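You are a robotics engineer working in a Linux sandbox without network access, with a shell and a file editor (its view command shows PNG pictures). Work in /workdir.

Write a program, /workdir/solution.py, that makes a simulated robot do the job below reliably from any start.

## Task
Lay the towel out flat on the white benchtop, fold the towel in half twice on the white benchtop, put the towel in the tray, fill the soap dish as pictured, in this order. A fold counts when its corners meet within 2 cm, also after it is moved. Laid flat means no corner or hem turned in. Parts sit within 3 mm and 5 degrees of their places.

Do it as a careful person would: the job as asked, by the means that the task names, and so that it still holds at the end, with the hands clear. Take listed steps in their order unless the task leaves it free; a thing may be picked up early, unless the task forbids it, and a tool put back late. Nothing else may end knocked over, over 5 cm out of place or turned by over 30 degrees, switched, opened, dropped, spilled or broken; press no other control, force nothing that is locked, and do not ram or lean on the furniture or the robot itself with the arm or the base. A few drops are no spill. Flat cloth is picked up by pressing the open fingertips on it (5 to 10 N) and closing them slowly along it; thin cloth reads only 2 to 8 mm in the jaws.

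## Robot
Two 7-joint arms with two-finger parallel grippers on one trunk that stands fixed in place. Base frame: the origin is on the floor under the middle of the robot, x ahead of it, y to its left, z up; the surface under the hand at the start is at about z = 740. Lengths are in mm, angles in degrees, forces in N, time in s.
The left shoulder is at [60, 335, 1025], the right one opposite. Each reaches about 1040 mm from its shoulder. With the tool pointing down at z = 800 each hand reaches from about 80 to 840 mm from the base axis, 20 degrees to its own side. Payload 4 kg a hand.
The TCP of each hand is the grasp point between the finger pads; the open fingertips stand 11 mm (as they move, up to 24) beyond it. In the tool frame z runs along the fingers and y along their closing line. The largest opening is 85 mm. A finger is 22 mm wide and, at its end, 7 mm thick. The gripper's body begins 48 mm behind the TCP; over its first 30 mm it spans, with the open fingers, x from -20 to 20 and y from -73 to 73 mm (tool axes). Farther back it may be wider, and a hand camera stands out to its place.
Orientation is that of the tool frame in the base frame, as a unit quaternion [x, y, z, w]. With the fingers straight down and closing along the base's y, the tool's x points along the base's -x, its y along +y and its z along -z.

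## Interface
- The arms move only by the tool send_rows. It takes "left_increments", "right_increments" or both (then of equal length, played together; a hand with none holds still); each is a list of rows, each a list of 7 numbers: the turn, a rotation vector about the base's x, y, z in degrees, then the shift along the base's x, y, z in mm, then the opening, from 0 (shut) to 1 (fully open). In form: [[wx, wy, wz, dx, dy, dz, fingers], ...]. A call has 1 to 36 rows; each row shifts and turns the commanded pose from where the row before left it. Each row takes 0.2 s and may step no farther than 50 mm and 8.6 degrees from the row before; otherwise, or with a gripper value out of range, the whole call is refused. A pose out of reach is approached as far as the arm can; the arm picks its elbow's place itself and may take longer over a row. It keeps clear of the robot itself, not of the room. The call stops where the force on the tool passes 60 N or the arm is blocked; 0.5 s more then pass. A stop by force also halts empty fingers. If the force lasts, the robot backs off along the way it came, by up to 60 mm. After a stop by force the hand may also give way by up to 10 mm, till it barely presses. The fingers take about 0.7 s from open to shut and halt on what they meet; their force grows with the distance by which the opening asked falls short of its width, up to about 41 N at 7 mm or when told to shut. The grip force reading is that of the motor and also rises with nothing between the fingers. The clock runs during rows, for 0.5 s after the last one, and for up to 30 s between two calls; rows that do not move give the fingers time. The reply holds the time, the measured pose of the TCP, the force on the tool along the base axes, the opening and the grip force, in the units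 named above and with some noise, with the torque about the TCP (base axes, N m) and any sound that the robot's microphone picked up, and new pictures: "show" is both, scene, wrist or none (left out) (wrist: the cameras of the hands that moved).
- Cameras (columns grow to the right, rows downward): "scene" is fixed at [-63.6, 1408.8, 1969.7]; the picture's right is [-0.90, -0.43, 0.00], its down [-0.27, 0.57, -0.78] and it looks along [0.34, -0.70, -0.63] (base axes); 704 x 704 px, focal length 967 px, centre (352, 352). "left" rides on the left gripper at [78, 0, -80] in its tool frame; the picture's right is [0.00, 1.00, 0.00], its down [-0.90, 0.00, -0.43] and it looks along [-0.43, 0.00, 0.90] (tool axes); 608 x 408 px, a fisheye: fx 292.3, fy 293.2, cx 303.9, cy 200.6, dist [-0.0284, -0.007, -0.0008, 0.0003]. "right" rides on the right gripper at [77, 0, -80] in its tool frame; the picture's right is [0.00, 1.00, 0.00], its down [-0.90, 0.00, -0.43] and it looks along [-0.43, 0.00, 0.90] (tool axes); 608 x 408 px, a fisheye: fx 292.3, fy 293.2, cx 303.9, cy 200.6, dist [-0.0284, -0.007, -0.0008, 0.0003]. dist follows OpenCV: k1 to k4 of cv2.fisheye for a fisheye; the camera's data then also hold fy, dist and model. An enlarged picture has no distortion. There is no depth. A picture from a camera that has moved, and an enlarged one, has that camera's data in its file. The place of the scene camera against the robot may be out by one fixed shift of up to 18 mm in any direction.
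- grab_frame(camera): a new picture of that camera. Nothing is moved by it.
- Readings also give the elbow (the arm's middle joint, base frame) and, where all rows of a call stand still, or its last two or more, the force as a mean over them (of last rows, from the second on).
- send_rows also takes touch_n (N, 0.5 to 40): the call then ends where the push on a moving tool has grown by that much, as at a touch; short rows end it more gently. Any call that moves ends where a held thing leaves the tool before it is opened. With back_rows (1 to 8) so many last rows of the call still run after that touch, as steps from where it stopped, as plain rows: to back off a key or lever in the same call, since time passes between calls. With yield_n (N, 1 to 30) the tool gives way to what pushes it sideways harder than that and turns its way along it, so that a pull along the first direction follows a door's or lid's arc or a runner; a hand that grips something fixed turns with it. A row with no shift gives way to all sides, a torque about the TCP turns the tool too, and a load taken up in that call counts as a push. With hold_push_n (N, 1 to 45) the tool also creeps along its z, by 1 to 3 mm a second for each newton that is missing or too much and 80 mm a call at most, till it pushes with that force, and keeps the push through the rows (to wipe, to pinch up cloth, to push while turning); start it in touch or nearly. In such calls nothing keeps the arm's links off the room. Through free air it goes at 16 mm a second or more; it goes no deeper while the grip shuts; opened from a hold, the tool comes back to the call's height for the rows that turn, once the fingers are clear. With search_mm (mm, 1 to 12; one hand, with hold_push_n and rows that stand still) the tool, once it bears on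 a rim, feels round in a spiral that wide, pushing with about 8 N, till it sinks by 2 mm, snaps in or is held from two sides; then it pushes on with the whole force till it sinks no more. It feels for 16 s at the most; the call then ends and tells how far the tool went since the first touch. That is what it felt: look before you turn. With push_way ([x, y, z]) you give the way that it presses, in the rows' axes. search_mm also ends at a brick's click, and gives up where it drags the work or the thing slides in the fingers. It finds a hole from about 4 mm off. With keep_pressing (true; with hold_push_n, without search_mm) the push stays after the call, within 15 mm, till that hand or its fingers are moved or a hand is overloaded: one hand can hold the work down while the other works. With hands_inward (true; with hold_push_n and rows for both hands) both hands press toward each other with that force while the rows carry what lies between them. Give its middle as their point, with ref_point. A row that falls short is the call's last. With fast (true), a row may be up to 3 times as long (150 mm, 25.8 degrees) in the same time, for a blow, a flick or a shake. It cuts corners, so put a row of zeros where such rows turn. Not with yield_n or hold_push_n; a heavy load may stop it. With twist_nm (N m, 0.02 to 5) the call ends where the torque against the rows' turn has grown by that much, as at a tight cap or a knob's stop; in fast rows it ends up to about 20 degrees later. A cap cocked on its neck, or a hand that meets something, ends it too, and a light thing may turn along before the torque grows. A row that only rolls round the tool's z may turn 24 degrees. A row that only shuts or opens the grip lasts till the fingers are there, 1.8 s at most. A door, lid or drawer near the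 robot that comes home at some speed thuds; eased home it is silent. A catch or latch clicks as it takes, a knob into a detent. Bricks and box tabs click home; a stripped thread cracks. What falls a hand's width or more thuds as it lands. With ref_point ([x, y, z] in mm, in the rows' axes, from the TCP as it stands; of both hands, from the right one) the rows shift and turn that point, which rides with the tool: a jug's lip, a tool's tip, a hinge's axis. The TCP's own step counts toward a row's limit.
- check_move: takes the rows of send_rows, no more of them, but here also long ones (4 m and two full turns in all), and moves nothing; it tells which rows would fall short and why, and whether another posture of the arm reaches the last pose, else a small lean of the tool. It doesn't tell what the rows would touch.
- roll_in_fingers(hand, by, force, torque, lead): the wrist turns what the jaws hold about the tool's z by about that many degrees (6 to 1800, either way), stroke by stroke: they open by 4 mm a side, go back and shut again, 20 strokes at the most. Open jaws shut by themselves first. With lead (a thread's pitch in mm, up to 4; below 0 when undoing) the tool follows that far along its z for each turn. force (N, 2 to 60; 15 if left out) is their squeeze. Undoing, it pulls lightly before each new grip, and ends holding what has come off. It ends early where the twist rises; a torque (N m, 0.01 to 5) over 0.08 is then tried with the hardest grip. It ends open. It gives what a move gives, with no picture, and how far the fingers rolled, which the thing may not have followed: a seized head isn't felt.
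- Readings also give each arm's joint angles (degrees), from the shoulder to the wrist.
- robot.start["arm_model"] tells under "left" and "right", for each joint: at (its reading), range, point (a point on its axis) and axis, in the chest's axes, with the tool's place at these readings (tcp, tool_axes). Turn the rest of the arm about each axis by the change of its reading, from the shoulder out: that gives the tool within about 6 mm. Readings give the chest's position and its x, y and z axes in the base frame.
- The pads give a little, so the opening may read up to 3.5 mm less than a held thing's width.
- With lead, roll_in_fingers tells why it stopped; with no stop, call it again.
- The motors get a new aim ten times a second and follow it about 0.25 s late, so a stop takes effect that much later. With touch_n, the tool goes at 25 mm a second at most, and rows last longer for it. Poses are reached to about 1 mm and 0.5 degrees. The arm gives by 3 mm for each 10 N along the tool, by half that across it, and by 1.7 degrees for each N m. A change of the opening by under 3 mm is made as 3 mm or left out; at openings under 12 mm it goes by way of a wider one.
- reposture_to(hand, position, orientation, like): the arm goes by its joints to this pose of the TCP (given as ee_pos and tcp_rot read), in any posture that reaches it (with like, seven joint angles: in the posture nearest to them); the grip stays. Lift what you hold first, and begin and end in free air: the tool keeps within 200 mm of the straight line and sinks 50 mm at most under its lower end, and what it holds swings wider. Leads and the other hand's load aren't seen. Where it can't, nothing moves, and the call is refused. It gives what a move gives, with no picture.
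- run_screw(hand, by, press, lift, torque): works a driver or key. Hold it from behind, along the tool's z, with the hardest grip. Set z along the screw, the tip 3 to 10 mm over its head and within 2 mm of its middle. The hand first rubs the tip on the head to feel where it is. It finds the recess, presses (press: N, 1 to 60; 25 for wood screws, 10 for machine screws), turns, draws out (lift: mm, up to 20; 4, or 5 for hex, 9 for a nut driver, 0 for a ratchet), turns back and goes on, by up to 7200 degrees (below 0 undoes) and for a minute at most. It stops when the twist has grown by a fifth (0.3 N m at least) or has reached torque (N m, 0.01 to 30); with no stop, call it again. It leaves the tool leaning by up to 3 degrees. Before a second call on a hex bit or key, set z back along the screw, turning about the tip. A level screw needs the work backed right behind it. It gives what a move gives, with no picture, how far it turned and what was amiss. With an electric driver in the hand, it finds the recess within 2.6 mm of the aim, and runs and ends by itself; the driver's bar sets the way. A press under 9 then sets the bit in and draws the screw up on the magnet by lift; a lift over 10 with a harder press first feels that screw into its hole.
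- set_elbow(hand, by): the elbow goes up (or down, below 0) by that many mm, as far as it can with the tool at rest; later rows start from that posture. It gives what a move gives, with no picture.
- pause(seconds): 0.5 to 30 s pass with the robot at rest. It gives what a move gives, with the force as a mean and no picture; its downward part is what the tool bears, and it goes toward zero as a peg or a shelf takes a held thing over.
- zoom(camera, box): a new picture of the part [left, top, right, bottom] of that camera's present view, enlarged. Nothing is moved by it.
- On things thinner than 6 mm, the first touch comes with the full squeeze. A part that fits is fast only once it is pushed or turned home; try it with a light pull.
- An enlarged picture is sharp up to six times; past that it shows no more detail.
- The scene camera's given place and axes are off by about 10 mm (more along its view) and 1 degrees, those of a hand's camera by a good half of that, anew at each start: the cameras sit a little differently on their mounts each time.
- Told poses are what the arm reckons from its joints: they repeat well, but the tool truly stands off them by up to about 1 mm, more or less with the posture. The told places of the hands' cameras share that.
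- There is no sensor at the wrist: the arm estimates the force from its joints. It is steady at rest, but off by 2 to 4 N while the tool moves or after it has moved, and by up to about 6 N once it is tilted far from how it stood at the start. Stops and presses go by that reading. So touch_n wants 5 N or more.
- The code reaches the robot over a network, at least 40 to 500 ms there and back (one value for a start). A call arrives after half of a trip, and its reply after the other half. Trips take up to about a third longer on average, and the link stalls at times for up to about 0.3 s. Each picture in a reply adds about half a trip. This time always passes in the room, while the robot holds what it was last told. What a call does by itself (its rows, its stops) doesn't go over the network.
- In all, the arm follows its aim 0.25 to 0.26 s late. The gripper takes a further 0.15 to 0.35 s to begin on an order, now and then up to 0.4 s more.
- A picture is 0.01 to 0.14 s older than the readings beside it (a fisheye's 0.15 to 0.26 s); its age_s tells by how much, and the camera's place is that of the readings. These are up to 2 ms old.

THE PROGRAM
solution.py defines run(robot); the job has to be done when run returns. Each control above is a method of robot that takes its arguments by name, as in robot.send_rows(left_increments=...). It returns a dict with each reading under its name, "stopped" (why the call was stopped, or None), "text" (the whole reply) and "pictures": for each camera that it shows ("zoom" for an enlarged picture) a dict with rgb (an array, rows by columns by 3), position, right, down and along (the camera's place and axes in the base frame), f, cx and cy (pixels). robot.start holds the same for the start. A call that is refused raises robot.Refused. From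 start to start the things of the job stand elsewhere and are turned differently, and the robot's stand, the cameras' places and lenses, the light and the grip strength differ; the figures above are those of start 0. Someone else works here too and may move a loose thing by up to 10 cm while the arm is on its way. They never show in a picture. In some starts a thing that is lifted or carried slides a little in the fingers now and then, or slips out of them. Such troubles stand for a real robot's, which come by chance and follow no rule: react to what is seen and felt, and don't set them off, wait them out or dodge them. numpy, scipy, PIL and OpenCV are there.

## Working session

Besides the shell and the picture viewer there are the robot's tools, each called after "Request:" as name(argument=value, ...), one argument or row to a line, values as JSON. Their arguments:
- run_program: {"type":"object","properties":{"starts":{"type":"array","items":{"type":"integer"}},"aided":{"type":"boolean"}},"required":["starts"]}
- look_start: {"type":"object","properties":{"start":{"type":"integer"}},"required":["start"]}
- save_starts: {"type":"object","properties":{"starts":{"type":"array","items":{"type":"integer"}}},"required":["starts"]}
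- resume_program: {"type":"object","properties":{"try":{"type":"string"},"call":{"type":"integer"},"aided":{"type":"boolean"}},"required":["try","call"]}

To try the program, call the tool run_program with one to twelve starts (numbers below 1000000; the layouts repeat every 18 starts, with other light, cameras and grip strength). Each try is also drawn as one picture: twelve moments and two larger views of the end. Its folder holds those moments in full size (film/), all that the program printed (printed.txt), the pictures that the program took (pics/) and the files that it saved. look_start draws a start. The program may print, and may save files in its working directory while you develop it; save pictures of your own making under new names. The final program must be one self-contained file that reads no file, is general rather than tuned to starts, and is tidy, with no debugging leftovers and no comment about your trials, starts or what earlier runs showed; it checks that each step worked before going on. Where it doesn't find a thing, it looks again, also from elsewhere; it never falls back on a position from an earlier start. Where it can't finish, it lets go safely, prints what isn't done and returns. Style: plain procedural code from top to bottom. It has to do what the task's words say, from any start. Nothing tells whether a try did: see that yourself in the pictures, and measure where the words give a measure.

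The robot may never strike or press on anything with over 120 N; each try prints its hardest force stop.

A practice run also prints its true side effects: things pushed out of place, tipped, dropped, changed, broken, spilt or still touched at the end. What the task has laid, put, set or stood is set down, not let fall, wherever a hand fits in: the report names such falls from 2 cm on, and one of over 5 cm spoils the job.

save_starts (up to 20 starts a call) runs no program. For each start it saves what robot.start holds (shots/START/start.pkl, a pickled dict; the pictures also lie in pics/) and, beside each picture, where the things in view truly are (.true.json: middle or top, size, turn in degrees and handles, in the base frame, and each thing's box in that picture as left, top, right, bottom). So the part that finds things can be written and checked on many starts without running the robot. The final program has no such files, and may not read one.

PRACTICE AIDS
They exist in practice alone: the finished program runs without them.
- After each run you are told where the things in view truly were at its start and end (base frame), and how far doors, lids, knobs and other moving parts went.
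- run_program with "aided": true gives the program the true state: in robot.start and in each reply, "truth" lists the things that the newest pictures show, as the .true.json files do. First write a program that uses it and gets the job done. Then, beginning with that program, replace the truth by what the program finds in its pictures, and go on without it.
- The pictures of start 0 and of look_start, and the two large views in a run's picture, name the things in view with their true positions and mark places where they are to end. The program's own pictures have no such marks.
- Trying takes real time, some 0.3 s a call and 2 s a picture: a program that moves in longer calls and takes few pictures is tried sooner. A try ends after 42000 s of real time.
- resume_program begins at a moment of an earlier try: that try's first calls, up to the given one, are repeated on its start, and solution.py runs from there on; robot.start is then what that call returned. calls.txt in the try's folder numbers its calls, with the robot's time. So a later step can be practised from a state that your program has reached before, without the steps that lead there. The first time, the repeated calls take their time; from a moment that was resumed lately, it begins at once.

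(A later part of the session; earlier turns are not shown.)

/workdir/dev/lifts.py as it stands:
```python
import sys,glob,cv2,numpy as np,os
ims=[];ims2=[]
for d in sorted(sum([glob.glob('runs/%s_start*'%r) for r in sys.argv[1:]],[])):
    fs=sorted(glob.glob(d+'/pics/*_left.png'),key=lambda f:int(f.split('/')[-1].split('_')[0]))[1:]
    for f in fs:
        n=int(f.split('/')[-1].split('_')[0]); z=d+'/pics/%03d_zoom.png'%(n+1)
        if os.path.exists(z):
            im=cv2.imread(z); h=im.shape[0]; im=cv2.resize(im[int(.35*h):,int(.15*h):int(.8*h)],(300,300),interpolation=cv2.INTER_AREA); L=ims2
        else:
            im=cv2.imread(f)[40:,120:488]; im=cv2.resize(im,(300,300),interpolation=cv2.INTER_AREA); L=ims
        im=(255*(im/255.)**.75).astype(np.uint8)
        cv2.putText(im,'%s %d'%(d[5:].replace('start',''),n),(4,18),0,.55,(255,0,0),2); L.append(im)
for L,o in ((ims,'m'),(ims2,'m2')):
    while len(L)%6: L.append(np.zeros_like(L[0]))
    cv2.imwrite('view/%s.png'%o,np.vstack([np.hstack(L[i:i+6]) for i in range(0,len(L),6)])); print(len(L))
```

View /workdir/runs/056_start59/film.png

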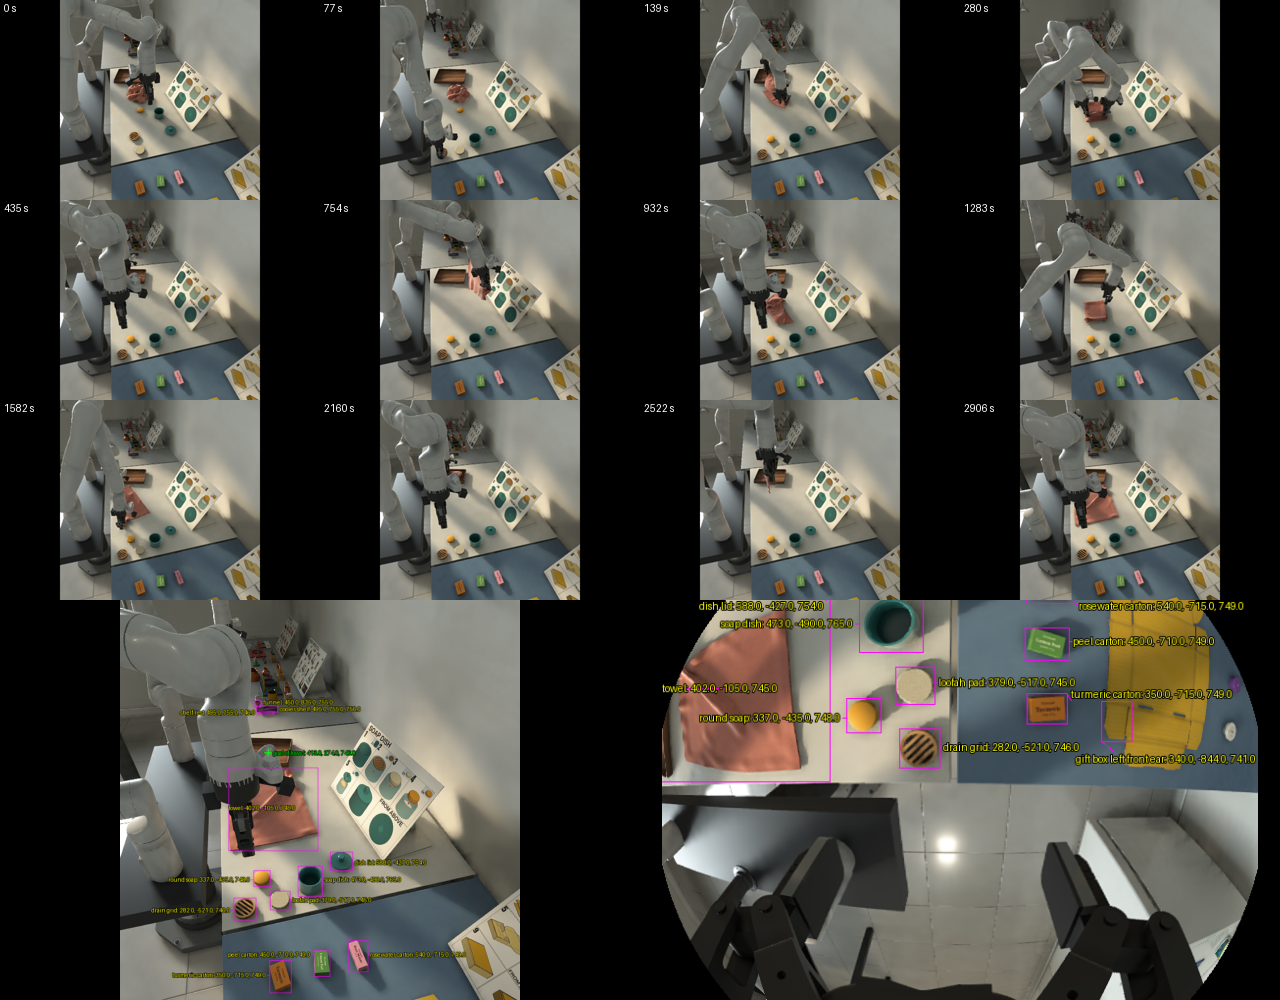

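```bash
cd /workdir; python dev/lifts.py 056; for s in 48 49 50 51 52 53 54 55 56 57 58 59; do python - <<EOF
import glob,os
d='runs/056_start$s'
fs=sorted(glob.glob(d+'/pics/*_left.png'),key=lambda f:int(f.split('/')[-1].split('_')[0]))[1:]
print($s,[(int(f.split('/')[-1].split('_')[0]),'tray' if os.path.exists(d+'/pics/%03d_zoom.png'%(int(f.split('/')[-1].split('_')[0])+1)) else 'lift') for f in fs], len(glob.glob(d+'/pics/*.png')))
EOF
done; cat src/c_parts.py; sed -n 75,360p src/a_vision.py
```

```text
24
24
48 [(211, 'lift'), (218, 'tray'), (405, 'lift'), (411, 'tray')] 135
49 [(240, 'lift'), (247, 'tray')] 106
50 [(573, 'lift'), (579, 'tray'), (766, 'lift'), (773, 'tray')] 199
51 [(210, 'lift'), (217, 'tray')] 96
52 [(326, 'lift'), (332, 'tray'), (502, 'lift'), (508, 'tray')] 151
53 [(211, 'lift'), (218, 'tray'), (403, 'lift'), (409, 'tray'), (615, 'lift'), (622, 'tray')] 182
54 [(244, 'lift'), (251, 'tray')] 102
55 [(314, 'lift'), (321, 'tray'), (465, 'lift'), (471, 'tray')] 151
56 [(372, 'lift'), (378, 'tray')] 122
57 [(236, 'lift'), (243, 'tray')] 112
58 [(283, 'lift'), (290, 'tray'), (445, 'lift'), (451, 'tray'), (799, 'lift'), (805, 'tray')] 224
59 [(201, 'lift'), (208, 'tray'), (614, 'lift'), (620, 'tray'), (927, 'lift'), (933, 'tray')] 254


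# ---------------------------------------------------------------- the soap dish's parts

def tray_outline():
    middle, bearing = S['tray']
    u = along(bearing)
    return np.float32([middle + 138 * a * u + 113 * b * across(u) for a, b in ((1, 1), (1, -1), (-1, -1), (-1, 1))])


def room_at(place, without):
    """Distance from a place to the nearest other part, or to the towel."""
    gaps = [length(place - other) - PARTS[name]['radius'] for name, other in S['parts'].items() if name != without]
    return min(gaps + [-depth_in(S['towel'], place)])


def best_grip(name, places):
    """The yaw and turn that reach all these places and leave the fingers and the camera most room."""
    def merit(yaw, turn):
        fingers = turn.apply([0, 0, 1])
        if not all(within_reach('right', vec(*place, BENCH + z), fingers) for place in places for z in (30, 120)):
            return -1000
        out = PARTS[name]['grip'] / 2 + 14
        room = min(room_at(place + sign * out * along(yaw + 90), name) for place in places for sign in (1, -1))
        camera = max(place[0] - 100 * along(yaw)[0] for place in places) - S['edge']
        return min(room, 28) - 0.2 * max(0, camera - 380) - 57 * length(fingers[:2]) - abs(yaw - 180) / 100

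    return max(((yaw, hand_pose('right', (*place, height), yaw, level=True)[1]) for yaw in range(75, 286, 15)
                for place in places for height in (0, 110)), key=lambda choice: merit(*choice))


def hover_camera(place, yaw, height, width):
    """Hold the right camera straight over a place and take the whole view."""
    travel({'right': (vec(*(place + 78 * along(yaw)), height), yaw, vec(0, 0), width, False)}, clear=95)
    return photo()


def measure(whole, name, guess):
    """The exact middle of a part that should lie near guess, or None."""
    picture = close_up(whole, guess, PARTS[name]['rim'], 80)
    place, fit = spot_part(picture, name, guess - 35, guess + 35, 0.7)
    if fit < (0.15 if name == 'loofah' else 0.3):
        return None
    place, share = fit_rim(picture, name, place)
    return place if share > 0.5 else None


def pick_part(name, goal):
    """Grip a part by its top, with a yaw that also suits the goal. Gives that yaw."""
    part = PARTS[name]
    yaw, turn = best_grip(name, [S['parts'][name], goal])
    wide = min(part['grip'] + 16, 85)
    place = measure(hover_camera(S['parts'][name], yaw, 110, wide), name, S['parts'][name])
    if place is None:
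        raise Mishap(f'the {name} is not where it was')
    S['parts'][name] = place
    fingers = turn.apply([0, 0, finger_reach(part['grip'])])
    position = vec(*place, BENCH + part['hold']) - fingers
    move({'right': [(position + [0, 0, 95], turn, wide), (position + [0, 0, 56 - part['hold']], turn, wide)]})
    if move({'right': [(position, turn, wide)]}, step=5, touch_n=10):
        raise Mishap(f'the fingers met something beside the {name}')
    grip(['right'], part['grip'] - part['squeeze'], rest=2)
    S['held'], S['foot'] = name, vec(*place, BENCH) - pose('right')[0]
    check_part()
    return yaw


def check_part():
    """A part keeps the jaws wider than asked for as long as it is between them."""
    if S['reply']['stopped']:
        grip(['right'], S['asked']['right'], rows=2, rest=3, touch_n=30)
    if width_of('right') < S['asked']['right'] + 1.0:
        name, S['held'] = S['held'], None
        raise Mishap(f'the {name} is not in the fingers')


def foot_of_part():
    """Where the middle of the held part's foot is, with its height over the bench."""
    return pose('right')[0] + S['foot'] - [0, 0, BENCH]


def clearance(name, start, goal):
    """How high a part must be lifted to pass what lies between two places."""
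    path = np.linspace(start, goal, 40)
    heights = [PARTS[other]['height'] + 12 for other, place in S['parts'].items() if other != name
               and np.linalg.norm(path - place, axis=1).min() < PARTS[name]['radius'] + PARTS[other]['radius'] + 16]
    on_towel = max(depth_in(S['towel'], point) for point in path[8:]) > -45
    return max(heights + [85 if on_towel else 14])


def carry_part(goal, lift):
    """Take the held part's foot over a place, at this height above the bench."""
    foot = foot_of_part()
    top = max(foot[2], lift)
    path = (vec(*foot[:2], top), vec(*goal, top), vec(*goal, lift))
    try:
        move({'right': [(pose('right')[0] + point - foot, None, None) for point in path]}, step=25)
    finally:
        check_part()


def find_in_hand():
    """See where the held part really sits in the fingers; it may have slid. The loofah is squeezed out of round."""
    name, foot = S['held'], foot_of_part()
    picture = close_up(photo(), foot[:2], foot[2] + PARTS[name]['rim'], 80)
    place, fit = spot_in_fingers(picture, name, foot)
    if fit < 0.35:
        raise Mishap(f'the {name} is not seen in the fingers')
    if name != 'loofah':
        place = fit_rim(picture, name, place, foot[2])[0]
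    S['foot'][:2] += place - foot[:2]


def let_go_of_part():
    S['held'] = None
    grip(['right'], min(85, width_of('right') + 14), rows=2, rest=2)
    shift(['right'], vec(0, 0, max(0, 100 - tip_of('right')[2])), step=30)


def put_part_down(goal, lift):
    """Carry the held part to a place on the bench, lower it until it stands, and let go."""
    carry_part(goal, lift)
    for _ in range(2):
        if foot_of_part()[2] > 3:
            shift(['right'], vec(0, 0, -foot_of_part()[2]), step=5, touch_n=8)
    if foot_of_part()[2] > 20:
        check_part()
        raise Mishap(f"something lies where the {S['held']} was to go")
    S['parts'][S['held']] = goal
    let_go_of_part()


def move_part(name, goal):
    pick_part(name, goal)
    put_part_down(goal, clearance(name, S['parts'][name], goal))


def empty_hand():
    """After a mishap: a part that is still held is set down where there is room."""
    for tries in range(3):
        with suppress(Mishap):
            if S['held']:
                put_part_down(free_place(S['held'], S['right end'] + 450, foot_of_part()[:2] - 70 * tries), 90)
            else:
                let_go_of_part()
            return


def free_place(name, leftmost, near):
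    """A roomy place on the bench for a part, no further left than leftmost."""
    places = [vec(x, y) for x in np.arange(S['edge'] + 45, S['edge'] + 311, 8)
              for y in np.arange(S['right end'] + 42, max(leftmost, S['right end'] + 43), 8)
              if length((x, y) - SHOULDER['right'][:2]) < 675
              and (name == 'dish' or length((x, y) - S['dish home']) > 60)]
    places = sorted(places, key=lambda p: min(room_at(p, name), 65) - 0.01 * length(p - near) - 0.03 * p[1])
    return max(places[::-1][:200], key=lambda p: min(room_at(p, name), 65) - 0.1 * clearance(name, near, p))


def put_dish_back():
    home = S['dish home']
    for _ in range(5):
        find_parts()
        goal = max((home + r * along(a) for r in (0, 15, 30) for a in range(0, 360, 30)),
                   key=lambda p: min(room_at(p, 'dish'), 55))
        if length(S['parts']['dish'] - home) < 40 or room_at(goal, 'dish') < 42:
            return
        try:
            move_part('dish', goal)
        except Mishap:
            empty_hand()


def make_room():
    """Move parts that lie where the towel is to be spread to the right end of the bench."""
    limit = max(min(S['left end'] - 555, folding_place()[1] - 305), S['right end'] + 80)
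    limits = {name: limit - 35 * (name == 'dish') for name in PARTS}
    for _ in range(12):
        inside = [name for name, place in S['parts'].items()
                  if place[1] > limits[name] + 8 and place[0] < S['edge'] + 410]
        if not inside:
            return
        name = 'dish' if 'dish' in inside else min(inside, key=lambda n: S['parts'][n][1])
        try:
            move_part(name, free_place(name, limits[name], S['parts'][name]))
            if len(inside) == 1:
                find_parts()
        except Mishap:
            empty_hand()
            find_parts()
    raise GiveUp('no room could be made for the towel')


def insert_part(name):
    """Carry a part to the dish, lower it into the mouth and let go."""
    part, dish = PARTS[name], S['parts']['dish']
    yaw = pick_part(name, dish)
    rim = PARTS['dish']['rim']
    carry_part(dish + 78 * along(yaw), rim + 30)
    dish = measure(photo(), 'dish', dish)
    if dish is None:
        raise Mishap('the dish is not where it was')
    S['parts']['dish'] = dish
    find_in_hand()
    position = vec(*dish, BENCH + rim) - S['foot']
    move({'right': [(position + [0, 0, 25], None, None), (position + [0, 0, 5], None, None)]}, step=25)
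    move({'right': [(position + [0, 0, 3], None, None)]})
    shift(['right'], vec(0, 0, -part['enters'] - 6), step=2, touch_n=7)
    if position[2] - pose('right')[0][2] < part['enters'] - 2.5:
        raise Mishap(f'the {name} did not go into the dish')
    if name == 'lid':
        shift(['right'], vec(0, 0, 0), rows=5, hold_push_n=12)
    else:
        shift(['right'], vec(0, 0, max(1.5, rim + 0.5 - tip_of('right')[2])))
    let_go_of_part()


def sits_in_dish(name):
    """Whether the part is seen in its seat: by its rim round the dish's middle, and the grid by its slats."""
    dish = S['parts']['dish']
    picture = close_up(hover_camera(dish, 180, 130, 85), dish, 50, 70)
    dish, fit = spot_part(picture, 'lid' if name == 'lid' else 'dish', dish - 12, dish + 12, 0.7,
                          PARTS['lid']['seat'] * (name == 'lid'))
    if name == 'lid':
        return fit > 0.42 and length(dish - S['parts']['dish']) < 8
    patch = np.nan_to_num(plan_view(picture, dish - 16, dish + 16, 17, 0.5))
    slats = np.median(np.abs(cv2.GaussianBlur(patch[..., 2], (0, 0), 2) - cv2.GaussianBlur(patch[..., 2], (0, 0), 6.3)))
    if name == 'grid':
        return fit > 0.2 and slats > 0.024 and np.median(patch[..., 1]) > 0.025
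    return slats < 0.024 and spot_part(picture, name, dish - 8, dish + 8, 0.7, PARTS[name]['seat'])[1] > 0.42


def fit_part(name):
    for _ in range(6):
        try:
            insert_part(name)
        except Mishap:
            empty_hand()
        if sits_in_dish(name):
            S['fitted'].append(name)
            del S['parts'][name]
            return
        find_parts()
    raise GiveUp(f'the {name} could not be put in')
def across(v):
    return vec(-v[1], v[0])


def wrap(angle, period=360):
    return (angle + period / 2) % period - period / 2


def depth_in(outline, point):
    """How far a point lies inside an outline; below zero outside it."""
    return cv2.pointPolygonTest(outline, tuple(map(float, point)), True)


# ---------------------------------------------------------------- pictures

def project(picture, points, mount=None):
    """Pixels of base-frame points; mount is the camera's shift and turn in the tool frame."""
    mount = S['mount'][picture['hand']] if mount is None else mount
    tool = picture['tool']
    axes = np.array([picture['right'], picture['down'], picture['along']], float)
    axes = Rotation.from_rotvec(tool.apply(mount[3:]), degrees=True).apply(axes)
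    rays = (np.asarray(points, float) - picture['position'] - tool.apply(mount[:3])) @ axes.T
    x, y, z = np.moveaxis(rays, -1, 0)
    if 'dist' in picture:
        radius = np.hypot(x, y) + 1e-9
        theta = np.arctan2(radius, z)
        scale = theta * (1 + sum(k * theta ** (2 * i + 2) for i, k in enumerate(picture['dist']))) / radius
    else:
        scale = 1 / np.maximum(z, 1e-3)
    return np.stack([picture['cx'] + picture['f'] * scale * x,
                     picture['cy'] + picture.get('fy', picture['f']) * scale * y], -1)


def sample(picture, points):
    """Redness, yellowness (both against the bench) and brightness at a grid of points; nan if unseen."""
    pixels = project(picture, points).astype(np.float32)
    rgb = cv2.remap(picture['rgb'].astype(np.float32), pixels[..., 0], pixels[..., 1], cv2.INTER_LINEAR,
                    borderValue=(np.nan,) * 3)
    red, green, blue = np.moveaxis(np.log(rgb + 10), -1, 0)
    white = S['white'][picture['hand']]
    return np.stack([red - green - white[0], green - blue - white[1], green], -1).astype(np.float32)


def plan_view(picture, low, high, height, step):
    """The picture seen from above on a level plane: rows run along x, columns along y."""
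    x, y = np.meshgrid(np.arange(low[0], high[0], step), np.arange(low[1], high[1], step), indexing='ij')
    return sample(picture, np.stack([x, y, np.full_like(x, BENCH + height, float)], -1))


def learn_white(picture, low, high):
    """Take the colour of the bench, which fills most of this box, as white for the picture's camera."""
    S['white'][picture['hand']] += np.nanmedian(plan_view(picture, low, high, 0, 4.0)[..., :2], axis=(0, 1))


def slopes(view, blur):
    smooth = cv2.GaussianBlur(view, (0, 0), blur) * np.float32([1.5, 1.5, 1])
    return [np.nan_to_num(np.gradient(smooth, axis=k)) for k in (0, 1)]


def biggest_outline(mask, low, step):
    """Outline of the mask's biggest patch as base-frame points, or None."""
    mask = cv2.morphologyEx(mask.astype(np.uint8), cv2.MORPH_OPEN, np.ones((3, 3), np.uint8))
    outlines = cv2.findContours(mask, cv2.RETR_EXTERNAL, cv2.CHAIN_APPROX_NONE)[0]
    if not outlines:
        return None
    return (max(outlines, key=cv2.contourArea)[:, 0, ::-1] * step + np.asarray(low)).astype(np.float32)


def cloth_mask(view):
    return (view[..., 0] > 0.21) & (view[..., 1] < 0.36 * view[..., 0] + 0.02) & (view[..., 1] > -0.08)


def wood_mask(view):
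    return (view[..., 0] > 0.12) & (view[..., 1] > 0.36 * view[..., 0] + 0.02)


def ring_fit(view, radius, step):
    """For each place, the share of a circle round it that runs along an edge."""
    gx, gy = slopes(view, 1.0)
    power = (gx ** 2 + gy ** 2).sum(-1)
    power = 0.6 * power + 0.4 * cv2.dilate(power, np.ones((7, 7), np.uint8)) + 0.008 ** 2
    reach = int(radius / step) + 4
    x, y = np.mgrid[-reach:reach + 1, -reach:reach + 1]
    ring = np.exp(-0.5 * (np.hypot(x, y) - radius / step) ** 2)
    ring /= ring.sum()
    angle = 2 * np.arctan2(y, x)
    return (cv2.filter2D((gx ** 2 - gy ** 2).sum(-1) / power, -1, ring * np.cos(angle))
            + cv2.filter2D(2 * (gx * gy).sum(-1) / power, -1, ring * np.sin(angle)))


def disc_mean(image, radius, hole):
    reach = int(radius)
    x, y = np.mgrid[-reach:reach + 1, -reach:reach + 1]
    disc = ((hole <= np.hypot(x, y)) & (np.hypot(x, y) <= radius)).astype(np.float32)
    return cv2.filter2D(np.nan_to_num(image), -1, disc / disc.sum())


def spot_part(picture, name, low, high, step, lift=0.0, taken=()):
    """The likeliest place of a part within a box, and how well it fits there (up to about 1)."""
    part = PARTS[name]
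    low, high = np.asarray(low) - 45, np.asarray(high) + 45
    view = plan_view(picture, low, high, part['rim'] + lift, step)
    fit = ring_fit(view, part['radius'], step)
    if name == 'dish':
        fit = 0.55 * (fit + ring_fit(view, part['radius'] - 4.5, step))
    if name == 'lid':
        fit = 0.75 * fit + 0.35 * ring_fit(plan_view(picture, low, high, 28 + lift, step), 10, step)
    tint = disc_mean(view[..., :2], (part['radius'] - 1) / step, 30 / step if name == 'dish' else 0)
    own = vec(*part['tint'])
    share = tint @ own / (own @ own)
    off = np.abs(tint @ across(unit(own)))
    weakest = 0.15 if name in ('dish', 'lid') else 0.45
    fit = fit * np.clip(share / weakest, 0, 1) * np.clip(3.2 - share, 0, 1)
    fit = fit * np.clip(2 - off / (0.05 + 0.22 * length(own)), 0, 1)
    for place in taken:
        cv2.circle(fit, tuple(int(i) for i in ((place - low) / step)[::-1]), int(40 / step), 0, -1)
    margin = int(45 / step)
    fit = fit[margin:-margin, margin:-margin]
    best = np.unravel_index(fit.argmax(), fit.shape)
    return low + (np.array(best) + margin) * step, float(fit[best])


def fit_rim(picture, name, centre, lift=0.0):
    """The middle of a part to a fraction of a mm, from its outline along 90 spokes."""
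    part = PARTS[name]
    spokes = np.array([along(a) for a in range(0, 360, 4)])
    soft = name == 'loofah'
    terms = np.c_[spokes, np.ones(90), soft * np.array([along(2 * a) for a in range(0, 360, 4)])]
    for width in (4.0, 3.0) if soft else (3.0, 1.5):
        radii = part['radius'] + np.arange(-width, width + 0.01, 0.1)
        wall_seen = spokes @ (picture['position'][:2] - centre) > part['radius']
        heights = BENCH + lift + np.where(wall_seen & (name != 'dish'), 1, part['rim'])
        points = np.zeros((len(spokes), len(radii), 3))
        points[..., :2] = centre + spokes[:, None] * radii[:, None]
        points[..., 2] = heights[:, None]
        view = cv2.GaussianBlur(sample(picture, points), (0, 0), 2.5, sigmaY=0.7)
        weights = (0, 1, 0) if name == 'soap' else (1.5, 1.5, 1)
        edges = np.nan_to_num(np.linalg.norm(np.gradient(view, axis=1) * weights, axis=-1))
        found = radii[edges.argmax(1)] - part['radius']
        fit = least_squares(lambda p: terms @ p - found, np.zeros(5), loss='cauchy', f_scale=0.25 + 0.25 * soft)
        centre = centre + fit.x[:2]
    return centre, float(np.mean(np.abs(fit.fun) < 0.6 + 0.4 * soft))


def spot_in_fingers(picture, name, foot):
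    """Where along the pads a held part sits, going by its two free sides, and how well they show (up to 1)."""
    part, way = PARTS[name], unit(picture['tool'].apply([1, 0, 0])[:2])
    slides, fit = np.arange(-13, 13.1, 0.25), 1
    for side, height in ((1, 1), (-1, part['rim'])):
        arc = np.array([side * part['radius'] * along(heading(way) + angle) for angle in range(-44, 45, 4)])
        points = np.full((len(arc), len(slides), 3), BENCH + foot[2] + height)
        points[..., :2] = foot[:2] + arc[:, None] + slides[:, None] * way
        view = cv2.GaussianBlur(sample(picture, points), (0, 0), 3.0, sigmaY=0.7)
        edges = np.nan_to_num(np.linalg.norm(np.gradient(view, axis=1) * (1.5, 1.5, 1), axis=-1))
        fit = fit * np.sqrt(np.tanh(edges / 0.02).mean(0))
    return foot[:2] + way * slides[fit.argmax()], float(fit.max())


def first_line(view, start, least):
    """Going down from row start, the first row along which a straight edge crosses most of the view."""
    slope = cv2.blur(slopes(view, 0.8)[0], (31, 1))
    crest = np.linalg.norm(slope - cv2.blur(slope, (1, 15)), axis=-1)
    share = np.clip(crest / 0.012, 0, 1).mean(1)
    hits = [row for row in range(min(start, len(share) - 1), 6, -1) if share[row] > least]
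    if not hits:
        return None
    return hits[0] - 6 + int(np.linalg.norm(slope, axis=-1).mean(1)[hits[0] - 6:hits[0] + 1].argmax())


def find_tray(picture, low, high):
    """Middle of the tray and heading of its long side, or None."""
    view = cv2.blur(plan_view(picture, low, high, 24, 2.0), (3, 3))
    wood = cv2.morphologyEx(wood_mask(view).astype(np.uint8), cv2.MORPH_OPEN, np.ones((5, 5), np.uint8))
    outline = biggest_outline(cv2.morphologyEx(wood, cv2.MORPH_CLOSE, np.ones((9, 9), np.uint8)), low, 2.0)
    if outline is None:
        return None
    centre, size, angle = cv2.minAreaRect(outline)
    if not (205 < min(size) < 255 and 255 < max(size) < 305):
        return None
    return vec(*centre), wrap(angle + (90 if size[1] > size[0] else 0), 180)


def fit_mount(sights, guess):
    """The camera's shift and turn on the hand that make all sights of the soap agree."""
    def misses(p):
        soap = vec(p[6], p[7], BENCH + 8)
        errors = [(project(picture, soap, p[:6]) - pixel) * length(soap - picture['position']) / picture['f'] / 0.3
                  for picture, pixel in sights]
        return np.r_[np.ravel(errors), p[:3] / 5, p[3:6] / 0.5]
    fit = least_squares(misses, np.r_[np.zeros(6), guess])
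    return fit.x[:6], 0.3 * float(np.abs(fit.fun[:-6]).max())


def fit_leg(points):
    """A straight line through points that run away from a corner: its middle, way and worst miss."""
    middle = points.mean(0)
    way = np.linalg.svd(points - middle)[2][0]
    way = way * np.sign(way @ (points[-1] - points[0]))
    return middle, way, float(np.abs((points - middle) @ across(way)).max())


def find_corners(outline, creases, low):
    """Tips of the outline. 'sure' tells how much each looks like a bare corner of the towel."""
    steps = np.r_[0, np.cumsum(np.linalg.norm(np.diff(outline, axis=0), axis=1))]
    line = np.stack([np.interp(np.arange(steps[-1]), steps, outline[:, k]) for k in (0, 1)], -1)
    line = sum(np.roll(line, k, 0) for k in range(-2, 3)) / 5
    back, ahead = np.roll(line, 18, 0) - line, np.roll(line, -18, 0) - line
    angles = np.abs(wrap(np.degrees(np.arctan2(*back.T[::-1]) - np.arctan2(*ahead.T[::-1]))))
    corners = []
    for i in np.argsort(angles):
        if angles[i] > 130 and corners:
            break
        if angles[i] > angles.take(range(i - 20, i + 21), mode='wrap').min():
            continue
        if depth_in(outline, line[i] + (back[i] + ahead[i]) / 2) < 0:
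            continue
        legs = [fit_leg(line.take(i + sign * np.arange(7, 42), 0, mode='wrap')) for sign in (1, -1)]
        (p, u, miss_u), (q, v, miss_v) = legs
        angle = np.degrees(np.arccos(np.clip(u @ v, -1, 1)))
        point = p + u * ((q - p) @ across(v)) / (u @ across(v)) if 50 < angle < 130 else line[i]
        wedge = np.array([line[i] + a * u + b * v for a in range(7, 48, 2) for b in range(7, 48, 2) if min(a, b) < 36])
        cells = np.clip((wedge - low).astype(int), 0, np.array(creases.shape) - 1)
        flaws = vec((angle - 90) / 16, max(miss_u, miss_v) / 3.5, length(point - line[i]) / 8,
                    np.percentile(creases[cells[:, 0], cells[:, 1]], 97) / 0.07)
        corners.append(dict(point=point if length(point - line[i]) < 6 else line[i], legs=(u, v),
                            inward=unit(u + v), sure=float(np.exp(-flaws @ flaws)),
                            square=abs(angle - 90) < 24 and length(point - line[i]) < 7))
    return corners


def edge_share(towel, a, b):
    """How much of the way from a to b runs along a visible edge: a hem that nothing lies over."""
    way = unit(b - a)
    points = a + np.linspace(40, 290, 64)[:, None, None] * way + np.arange(-14, 15)[:, None] * across(way)
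    cells = np.clip((points - towel['low']).astype(int), 0, np.array(towel['edges'].shape) - 1)
    return float(np.clip(towel['edges'][cells[..., 0], cells[..., 1]].max(1) / 0.04, 0, 1).mean())


def fit_rectangle(outline):
    """The outline's bounding rectangle: middle, way of its long side and size."""
    box = cv2.boxPoints(cv2.minAreaRect(outline)).astype(float)
    sides = sorted((box[1] - box[0], box[2] - box[1]), key=length)
    return dict(middle=box.mean(0), way=unit(sides[1]), size=vec(length(sides[0]), length(sides[1])))


def filled(outline, low, shape):
    return cv2.fillPoly(np.zeros(shape, np.uint8), [(outline - low)[:, ::-1].astype(np.int32)], 1)


def sharp_slopes(light, blur):
    """Slopes of the brightness, without its soft shading."""
    return np.stack(np.gradient(cv2.GaussianBlur(light, (0, 0), 1.0) - cv2.GaussianBlur(light, (0, 0), blur)), -1)


def hem_depth(towel):
    """How far inside the towel's outline a hem or a sharp crease still shows."""
    depth = cv2.distanceTransform(filled(towel['outline'], towel['low'], towel['light'].shape), cv2.DIST_L2, 5)
    lines = np.linalg.norm(sharp_slopes(towel['light'], 3.0), axis=-1)
    shown = depth[lines > max(0.033, 4.2 * np.median(lines[depth > 10]))]
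    return float(np.sort(np.r_[np.zeros(60), shown])[-60])


def layer_ends(towel, corner, u, v):
    """Where the layers are seen to end at a corner whose sides run out along u and v.

    The outer layers show as tips of the outline, the top one as the innermost pair of edges that brighten inward.
    """
    distances = np.linalg.norm(towel['outline'] - corner, axis=1)
    near = towel['outline'][distances < max(45, distances.min() + 1)]
    tips = [near[(near @ way).argmax()] for way in (2.5 * u + v, u + v, u + 2.5 * v)]
    inside = filled(towel['outline'], towel['low'], towel['light'].shape)
    rim = 0.07 * np.stack(np.gradient(cv2.GaussianBlur(inside.astype(np.float32), (0, 0), 1.0)), -1)
    edges = np.where(cv2.erode(inside, np.ones((7, 7), np.uint8))[..., None], sharp_slopes(towel['light'], 4.0), rim)
    places = np.array([tips[1] - a * u - b * v for a in range(-8, 36) for b in range(-8, 36)])

    def edge_from_places(way, inward):
        cells = (places[:, None] + np.arange(3, 40, 2)[:, None] * way - towel['low']).astype(np.float32)
        return np.clip(cv2.remap(edges, cells[..., 1], cells[..., 0], cv2.INTER_LINEAR) @ inward, -0.012, 0.019).mean(1)

    fit = np.min([np.max([edge_from_places(slant * b - a, -b) for slant in np.linspace(-0.36, 0.36, 13)], 0)
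                  for a, b in ((u, v), (v, u))], 0)
    top = min(places[fit >= min(0.012, fit.max())], key=lambda place: place @ (u + v)) + 2 * (u + v)
    return np.array(tips + [top])
```

View /workdir/view/m2.png

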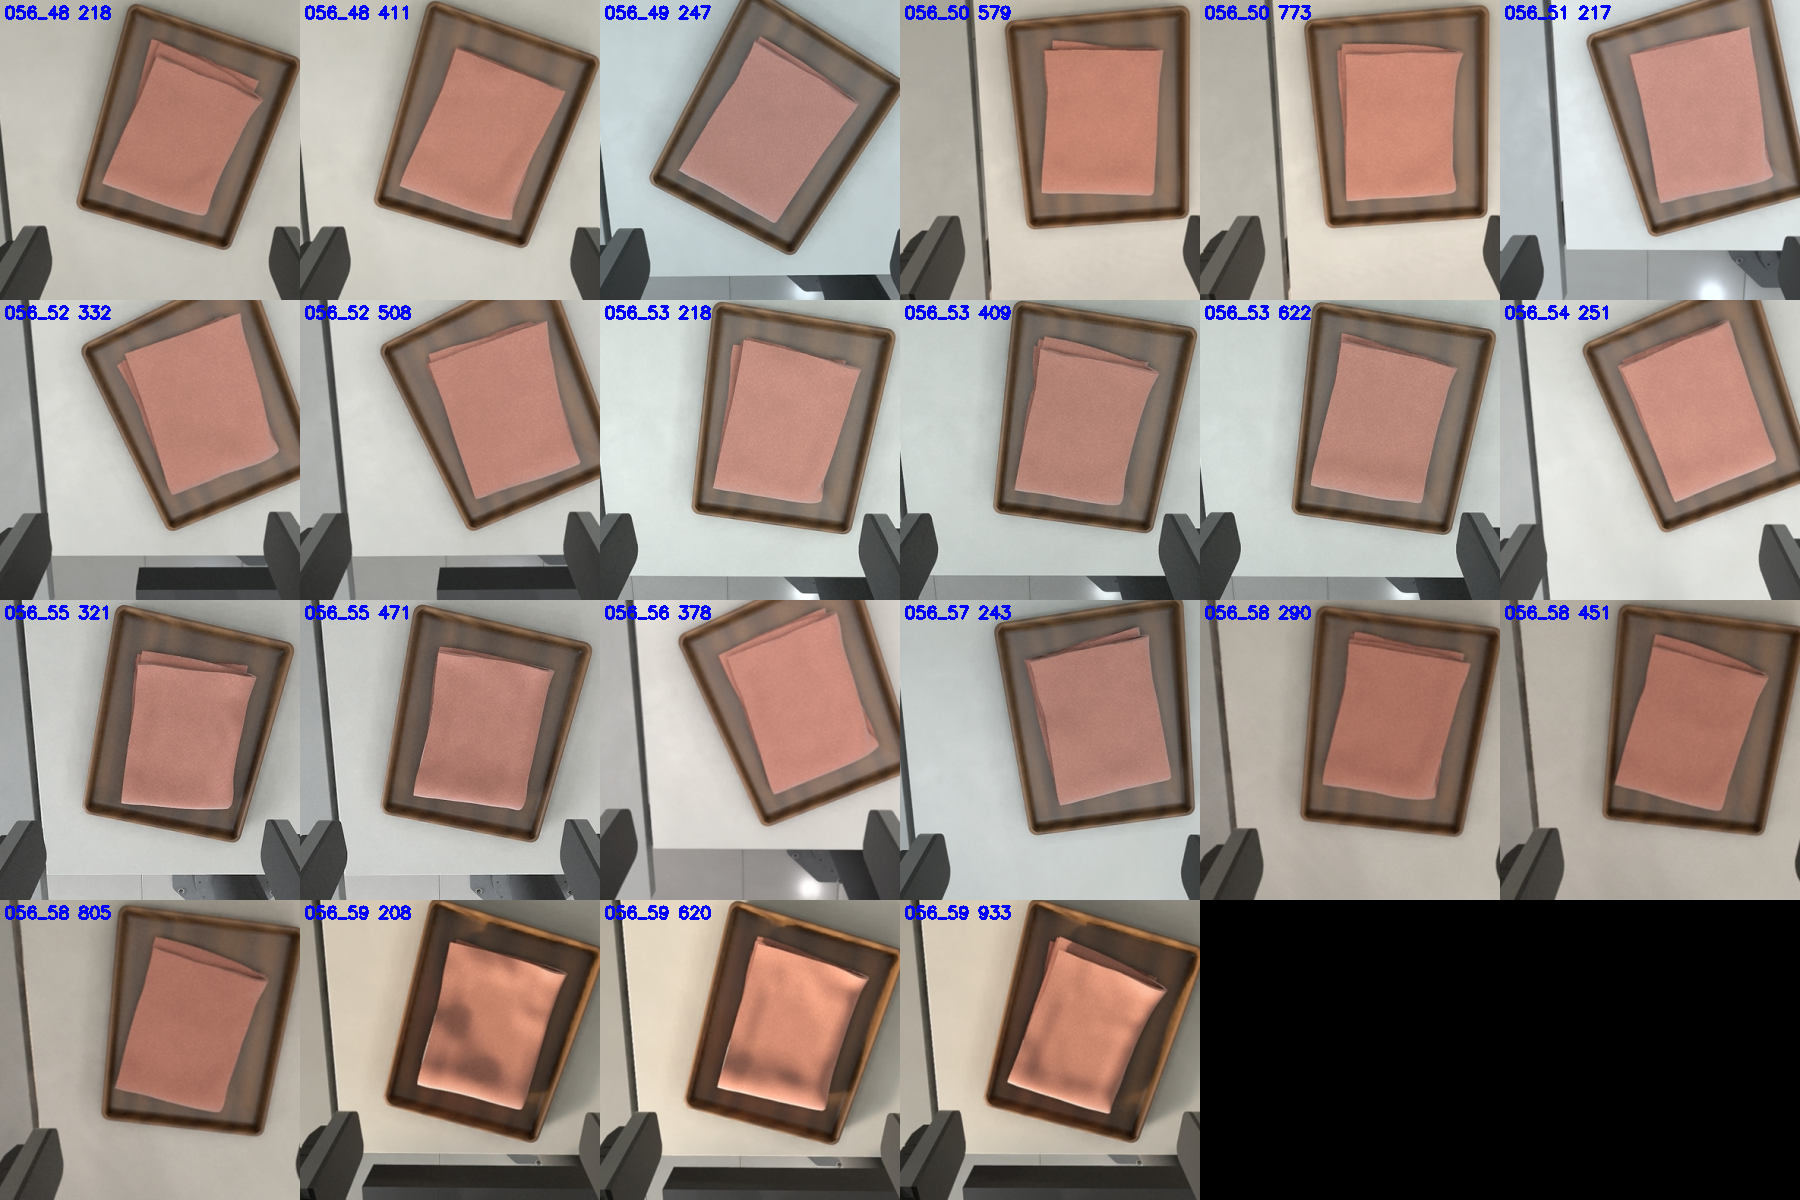

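```bash
cd /workdir; cat runs/056_start59/pics/208_left.json; echo; cat runs/056_start59/pics/209_zoom.json; echo; ls dev; cat dev/dbg.py; cat dev/x1.py
```

```text
{"position": [470.1, 302.9, 1168.7], "right": [0.0028, -1.0, -0.0011], "down": [-0.9765, -0.003, 0.2155], "along": [-0.2155, 0.0005, -0.9765], "f": 292.3, "cx": 303.9, "cy": 200.6, "fy": 293.2, "dist": [-0.0284, -0.007, -0.0008, 0.0003], "model": "fisheye", "age_s": 0.163}
{"position": [470.2, 302.9, 1168.6], "right": [0.0024, -1.0, -0.0011], "down": [-0.9765, -0.0026, 0.2157], "along": [-0.2157, 0.0006, -0.9765], "f": 412.8, "cx": 303.6, "cy": 418.2, "age_s": 0.167}
base.py
build.sh
chk.py
chk2.py
clean_052.py
clean_056.py
corn.py
crop.py
d_towel_013.py
d_towel_026.py
dbg.py
e1.py
e2.py
e3.py
e4.py
e5.py
ed.py
end056.py
ends.py
ex.py
exm.py
exp3.py
f1.py
f1v.py
flat.sh
folds.py
geo.py
inhand.py
last.sh
lay.py
lifts.py
links.py
mock.py
mock2.py
mock4.py
mont.py
pics.py
reach2.py
sheet.py
spr.py
src_027
src_035
src_037
src_043
src_046
src_048
src_050
st.py
st11.py
stage.py
state.py
story.py
t1.py
t2.py
t3.py
topc.py
traymove.py
v1.py
v2.py
v3.py
v4.py
v5.py
v6.py
v7.py
v8.py
x1.py
x2.py
x3.py
x3b.py
x4.py
x4b.py
x5.py
x5b.py
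x6.py
x6b.py
x7.py
x7b.py
x8.py
x8b.py
x9.py
x9b.py
y1.py
y2.py
y3.py


# ======== dev harness
import pickle, traceback, functools
LOG = open('log.txt', 'w'); JL = open('joints.txt', 'w')
NM = {'soap': 'round soap', 'grid': 'drain grid', 'loofah': 'loofah pad', 'dish': 'soap dish', 'lid': 'dish lid'}
def fmt(v):
    if isinstance(v, dict): return '{' + ' '.join('%s:%s' % (k, fmt(x)) for k, x in v.items() if k not in ('rgb', 'outline', 'corners', 'legs', 'flaws', 'edges', 'low', 'light')) + '}' if 'rgb' not in v else 'pic'
    if isinstance(v, np.ndarray) and v.size > 12: return 'arr'
    if isinstance(v, (list, tuple, np.ndarray)): return '(' + ','.join(fmt(x) for x in v) + ')'
    if isinstance(v, (float, np.floating)): return '%.2f' % v if abs(v) < 3 else '%.1f' % v if abs(v) < 100 else '%.0f' % v
    if isinstance(v, Rotation): return 'R'
    return str(v)
def log(*a):
    LOG.write('%6.1f #%d ' % (S.get('reply', {}).get('clock', 0), CALLS[0]) + ' '.join(x if isinstance(x, str) else fmt(x) for x in a) + '\n'); LOG.flush()
ID = ['']; TRUTH = {}; CALLS = [0]; VIEWS = [0]
class Spy:
    def __init__(self, robot): self.r = robot; self.start = robot.start; self.Refused = robot.Refused; self.see(robot.start)
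    def see(self, r):
        for t in r.get('truth', []) or []: TRUTH[t['name']] = t
    def __getattr__(self, n):
        f = getattr(self.r, n)
        def g(**k):
            r = f(**k); self.see(r)
            if n != 'grab_frame': CALLS[0] += 1
            if 'left_joint angles' in r: JL.write('%d %s %s %s\n' % (CALLS[0], n, fmt(r['left_joint angles']), fmt(r['right_joint angles']))); JL.flush()
            if r.get('stopped') and 'touch_n' not in k: log('STOP', r['stopped'])
            return r
        return g
def hands():
    r = S['reply']
    return ' '.join('%s%s w%.1f F%s' % (h[0].upper(), fmt(tip_of(h)), width_of(h), fmt([int(x) for x in r[h + '_ft_force']])) for h in HANDS)
def spy(name, show_args=True, show_hands=False):
    f = globals()[name]
    def g(*a, **k):
        if show_args == 2: log('>', name, a)
        try: r = f(*a, **k)
        except Exception as e:
            if not getattr(e, 'seen', 0): log('!!', name, repr(e), hands(), S['reply']['left_joint angles'], S['reply']['right_joint angles']); e.seen = 1
            raise
        if show_args != 2: log(name, a if show_args else '', '->', r, hands() if show_hands else '')
        return r
    globals()[name] = g
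LASTVIEW = [0]; _sl = slopes
def slopes(view, blur):
    if blur == 1.2: LASTVIEW[0] = view
    return _sl(view, blur)
def towel_hook():
    f = globals()['see_towel']
    def g(*a, **k):
        t = f(*a, **k); view, low = LASTVIEW[0], t['low']; T = TRUTH.get('towel', {})
        G = np.nan_to_num(view); im = np.exp(np.stack([G[..., 2] - G[..., 1], G[..., 2], G[..., 2] + G[..., 0]], -1)) - 10
        im = im.clip(0, 255).astype(np.uint8)[::-1, ::-1].copy(); H, W = im.shape[:2]
        px = lambda p: (int(W - 1 - (p[1] - low[1])), int(H - 1 - (p[0] - low[0])))
        for i, c in enumerate(T.get('own_corners', [])): cv2.circle(im, px(c), 4, (255, 0, 0), 1); cv2.putText(im, 'c%d' % i + (' z%d' % (c[2] - 740) if c[2] > 745 else ''), (px(c)[0] + 6, px(c)[1] + 22), 0, .55, (255, 0, 0), 2)
        for c in t['corners']: cv2.putText(im, '%.2f' % c['sure'], (px(c['point'])[0] + 6, px(c['point'])[1] - 6), 0, .6, (0, 110, 0), 2)
        cv2.putText(im, '%s v%d t%d %s ' % (ID[0], VIEWS[0], S['reply']['clock'], fmt(t['size'])), (150, 25), 0, .8, (0, 0, 255), 2)
        cv2.imwrite('v%02d.jpg' % VIEWS[0], im[30:, 130:-100] if 0 else im[:, 130:-100])
        pickle.dump(dict(view=view.astype(np.float16), low=low, truth=T, left=tip_of('left'), holds=holds_cloth('left'), edge=S['edge'], tray=S['tray']), open('v%02d.pkl' % VIEWS[0], 'wb'))
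        log('VIEW', VIEWS[0], 'size', t['size'], 'gap', cv2.contourArea(t['outline']) / np.prod(t['size']), 'true', T.get('own_corners'), T.get('lies_open'), 'hem', hem_depth(t), [(c['point'], c['sure']) for c in t['corners'] if c['sure'] > .1]); VIEWS[0] += 1
        return t
    globals()['see_towel'] = g
towel_hook()
for n in ['pinch', 'lay_by_two', 'is_flat']: spy(n, True, True)
for n in ['measure', 'fit_mount']: spy(n, n == 'measure')
for n in ['move_part', 'insert_part', 'spread', 'untangle', 'draw_out', 'put_towel_down', 'release', 'unwind']: spy(n, 2)
for n in ['pick_part', 'find_in_hand', 'put_part_down']: spy(n, True, True)
spy('carry', False, True)
def layout(robot):
    p = np.array(robot.start['left_ee_pos'][:2])
    T = {t['name']: t for t in robot.start.get('truth', [])}
    if 'towel' not in T: return -1
    return {573:0, 638:1, 572:2, 570:3, 469:4, 444:5, 628:6, 538:7, 627:8, 532:9, 585:10, 555:11, 452:12, 513:13, 500:14, 554:15, 355:16, 511:17}.get(int(T['towel']['centre'][0]), -1)
SNAP = [0]
def snap(tag, half=85):
    sc = S.get('scene') or S.setdefault('scene', S['robot'].grab_frame(camera='scene')['pictures']['scene']); hs = [h for h in HANDS if S['asked'][h] < 60] or ['left']
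    p = np.mean([tip_of(h) for h in hs], 0); p[2] = BENCH + p[2] / 2 + 20
    r = np.array([sc['right'], sc['down'], sc['along']]) @ (p - sc['position']); c = np.clip(352 + sc['f'] * r[:2] / r[2], half, 704 - half)
    im = S['robot'].zoom(camera='scene', box=[int(c[0] - half), int(c[1] - half), int(c[0] + half), int(c[1] + half)])['pictures']['zoom']['rgb']
    im = cv2.resize(im[..., ::-1], (500, 500), interpolation=cv2.INTER_AREA); cv2.putText(im, '%s %d %s' % (ID[0], SNAP[0], tag), (5, 25), 0, .9, (0, 0, 255), 2)
    cv2.imwrite('s%02d.jpg' % SNAP[0], im); T = TRUTH.get('towel', {}); log('SNAP', SNAP[0], tag, T.get('own_corners'), T.get('lies_open'), hands(), S['reply']['left_joint angles'], S['reply']['right_joint angles']); SNAP[0] += 1
def snap_after(name):
    f = globals()[name]
    def g(*a, **k):
        r = f(*a, **k)
        if S.get('snap'): snap(name)
        return r
    globals()[name] = g

for n in ['fold_lengthwise', 'fold_across', 'put_in_tray', 'slide_towel', 'fetch_towel']: spy(n, 2)
for n in ['corners_meet', 'sits_in_dish', 'lies_folded_in_tray', 'layer_left_behind']: spy(n)
for n in ['scoop_stack', 'turn_over']: spy(n, False, True)
_dh, _lb, _un, _away = drop_hem, layer_left_behind, untangle, put_towel_away
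_to, _cs = turn_over, layer_ends
def turn_over(*a):
    _to(*a); snap('landed', 70)
def layer_ends(*a):
    r = _cs(*a); log('SPREAD', (np.ptp(r @ a[3]), np.ptp(r @ a[2])), max(length(p - q) for p in r for q in r)); return r
def layer_left_behind(*a):
    cv2.imwrite('lift%d.jpg' % SNAP[0], photo(None, 'left')['rgb'][..., ::-1]); snap('up', 70); return _lb(*a)
def untangle(*a):
    if S['reply']['clock'] > 1400: raise GiveUp('time')
    _un(*a)
def put_towel_away():
    try: _away()
    except GiveUp as e: log('GAVE UP', repr(e)); print('towel:', e)
real_run, real_room = run, make_room
def make_room():
    log('ready', S['edge'], S['right end'], S['left end'], S['parts'], S['tray'], S['white'], S['mount']); real_room(); log('room', S['parts'])
def run(robot):
    ID[0] = 's%d' % layout(robot)
    try: real_run(Spy(robot))
    except Exception: log(traceback.format_exc()); raise
    log('END', {n: t.get('centre', t.get('middle', t.get('top'))) for n, t in TRUTH.items() if n in NM.values()})
_tip, _lg = tray_in_picture, let_go_of_part
def tray_in_picture():
    r = _tip(); log('TRAYPIC', 'none' if r is S['tray'] else (r[0] - S['tray'][0], r[1] - S['tray'][1])); return r
def let_go_of_part():
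    log('LETGO', S['held'], hands(), foot_of_part() if S['held'] else ''); _lg()
spy('draw_back', 2)
spy('spot_in_fingers')
```

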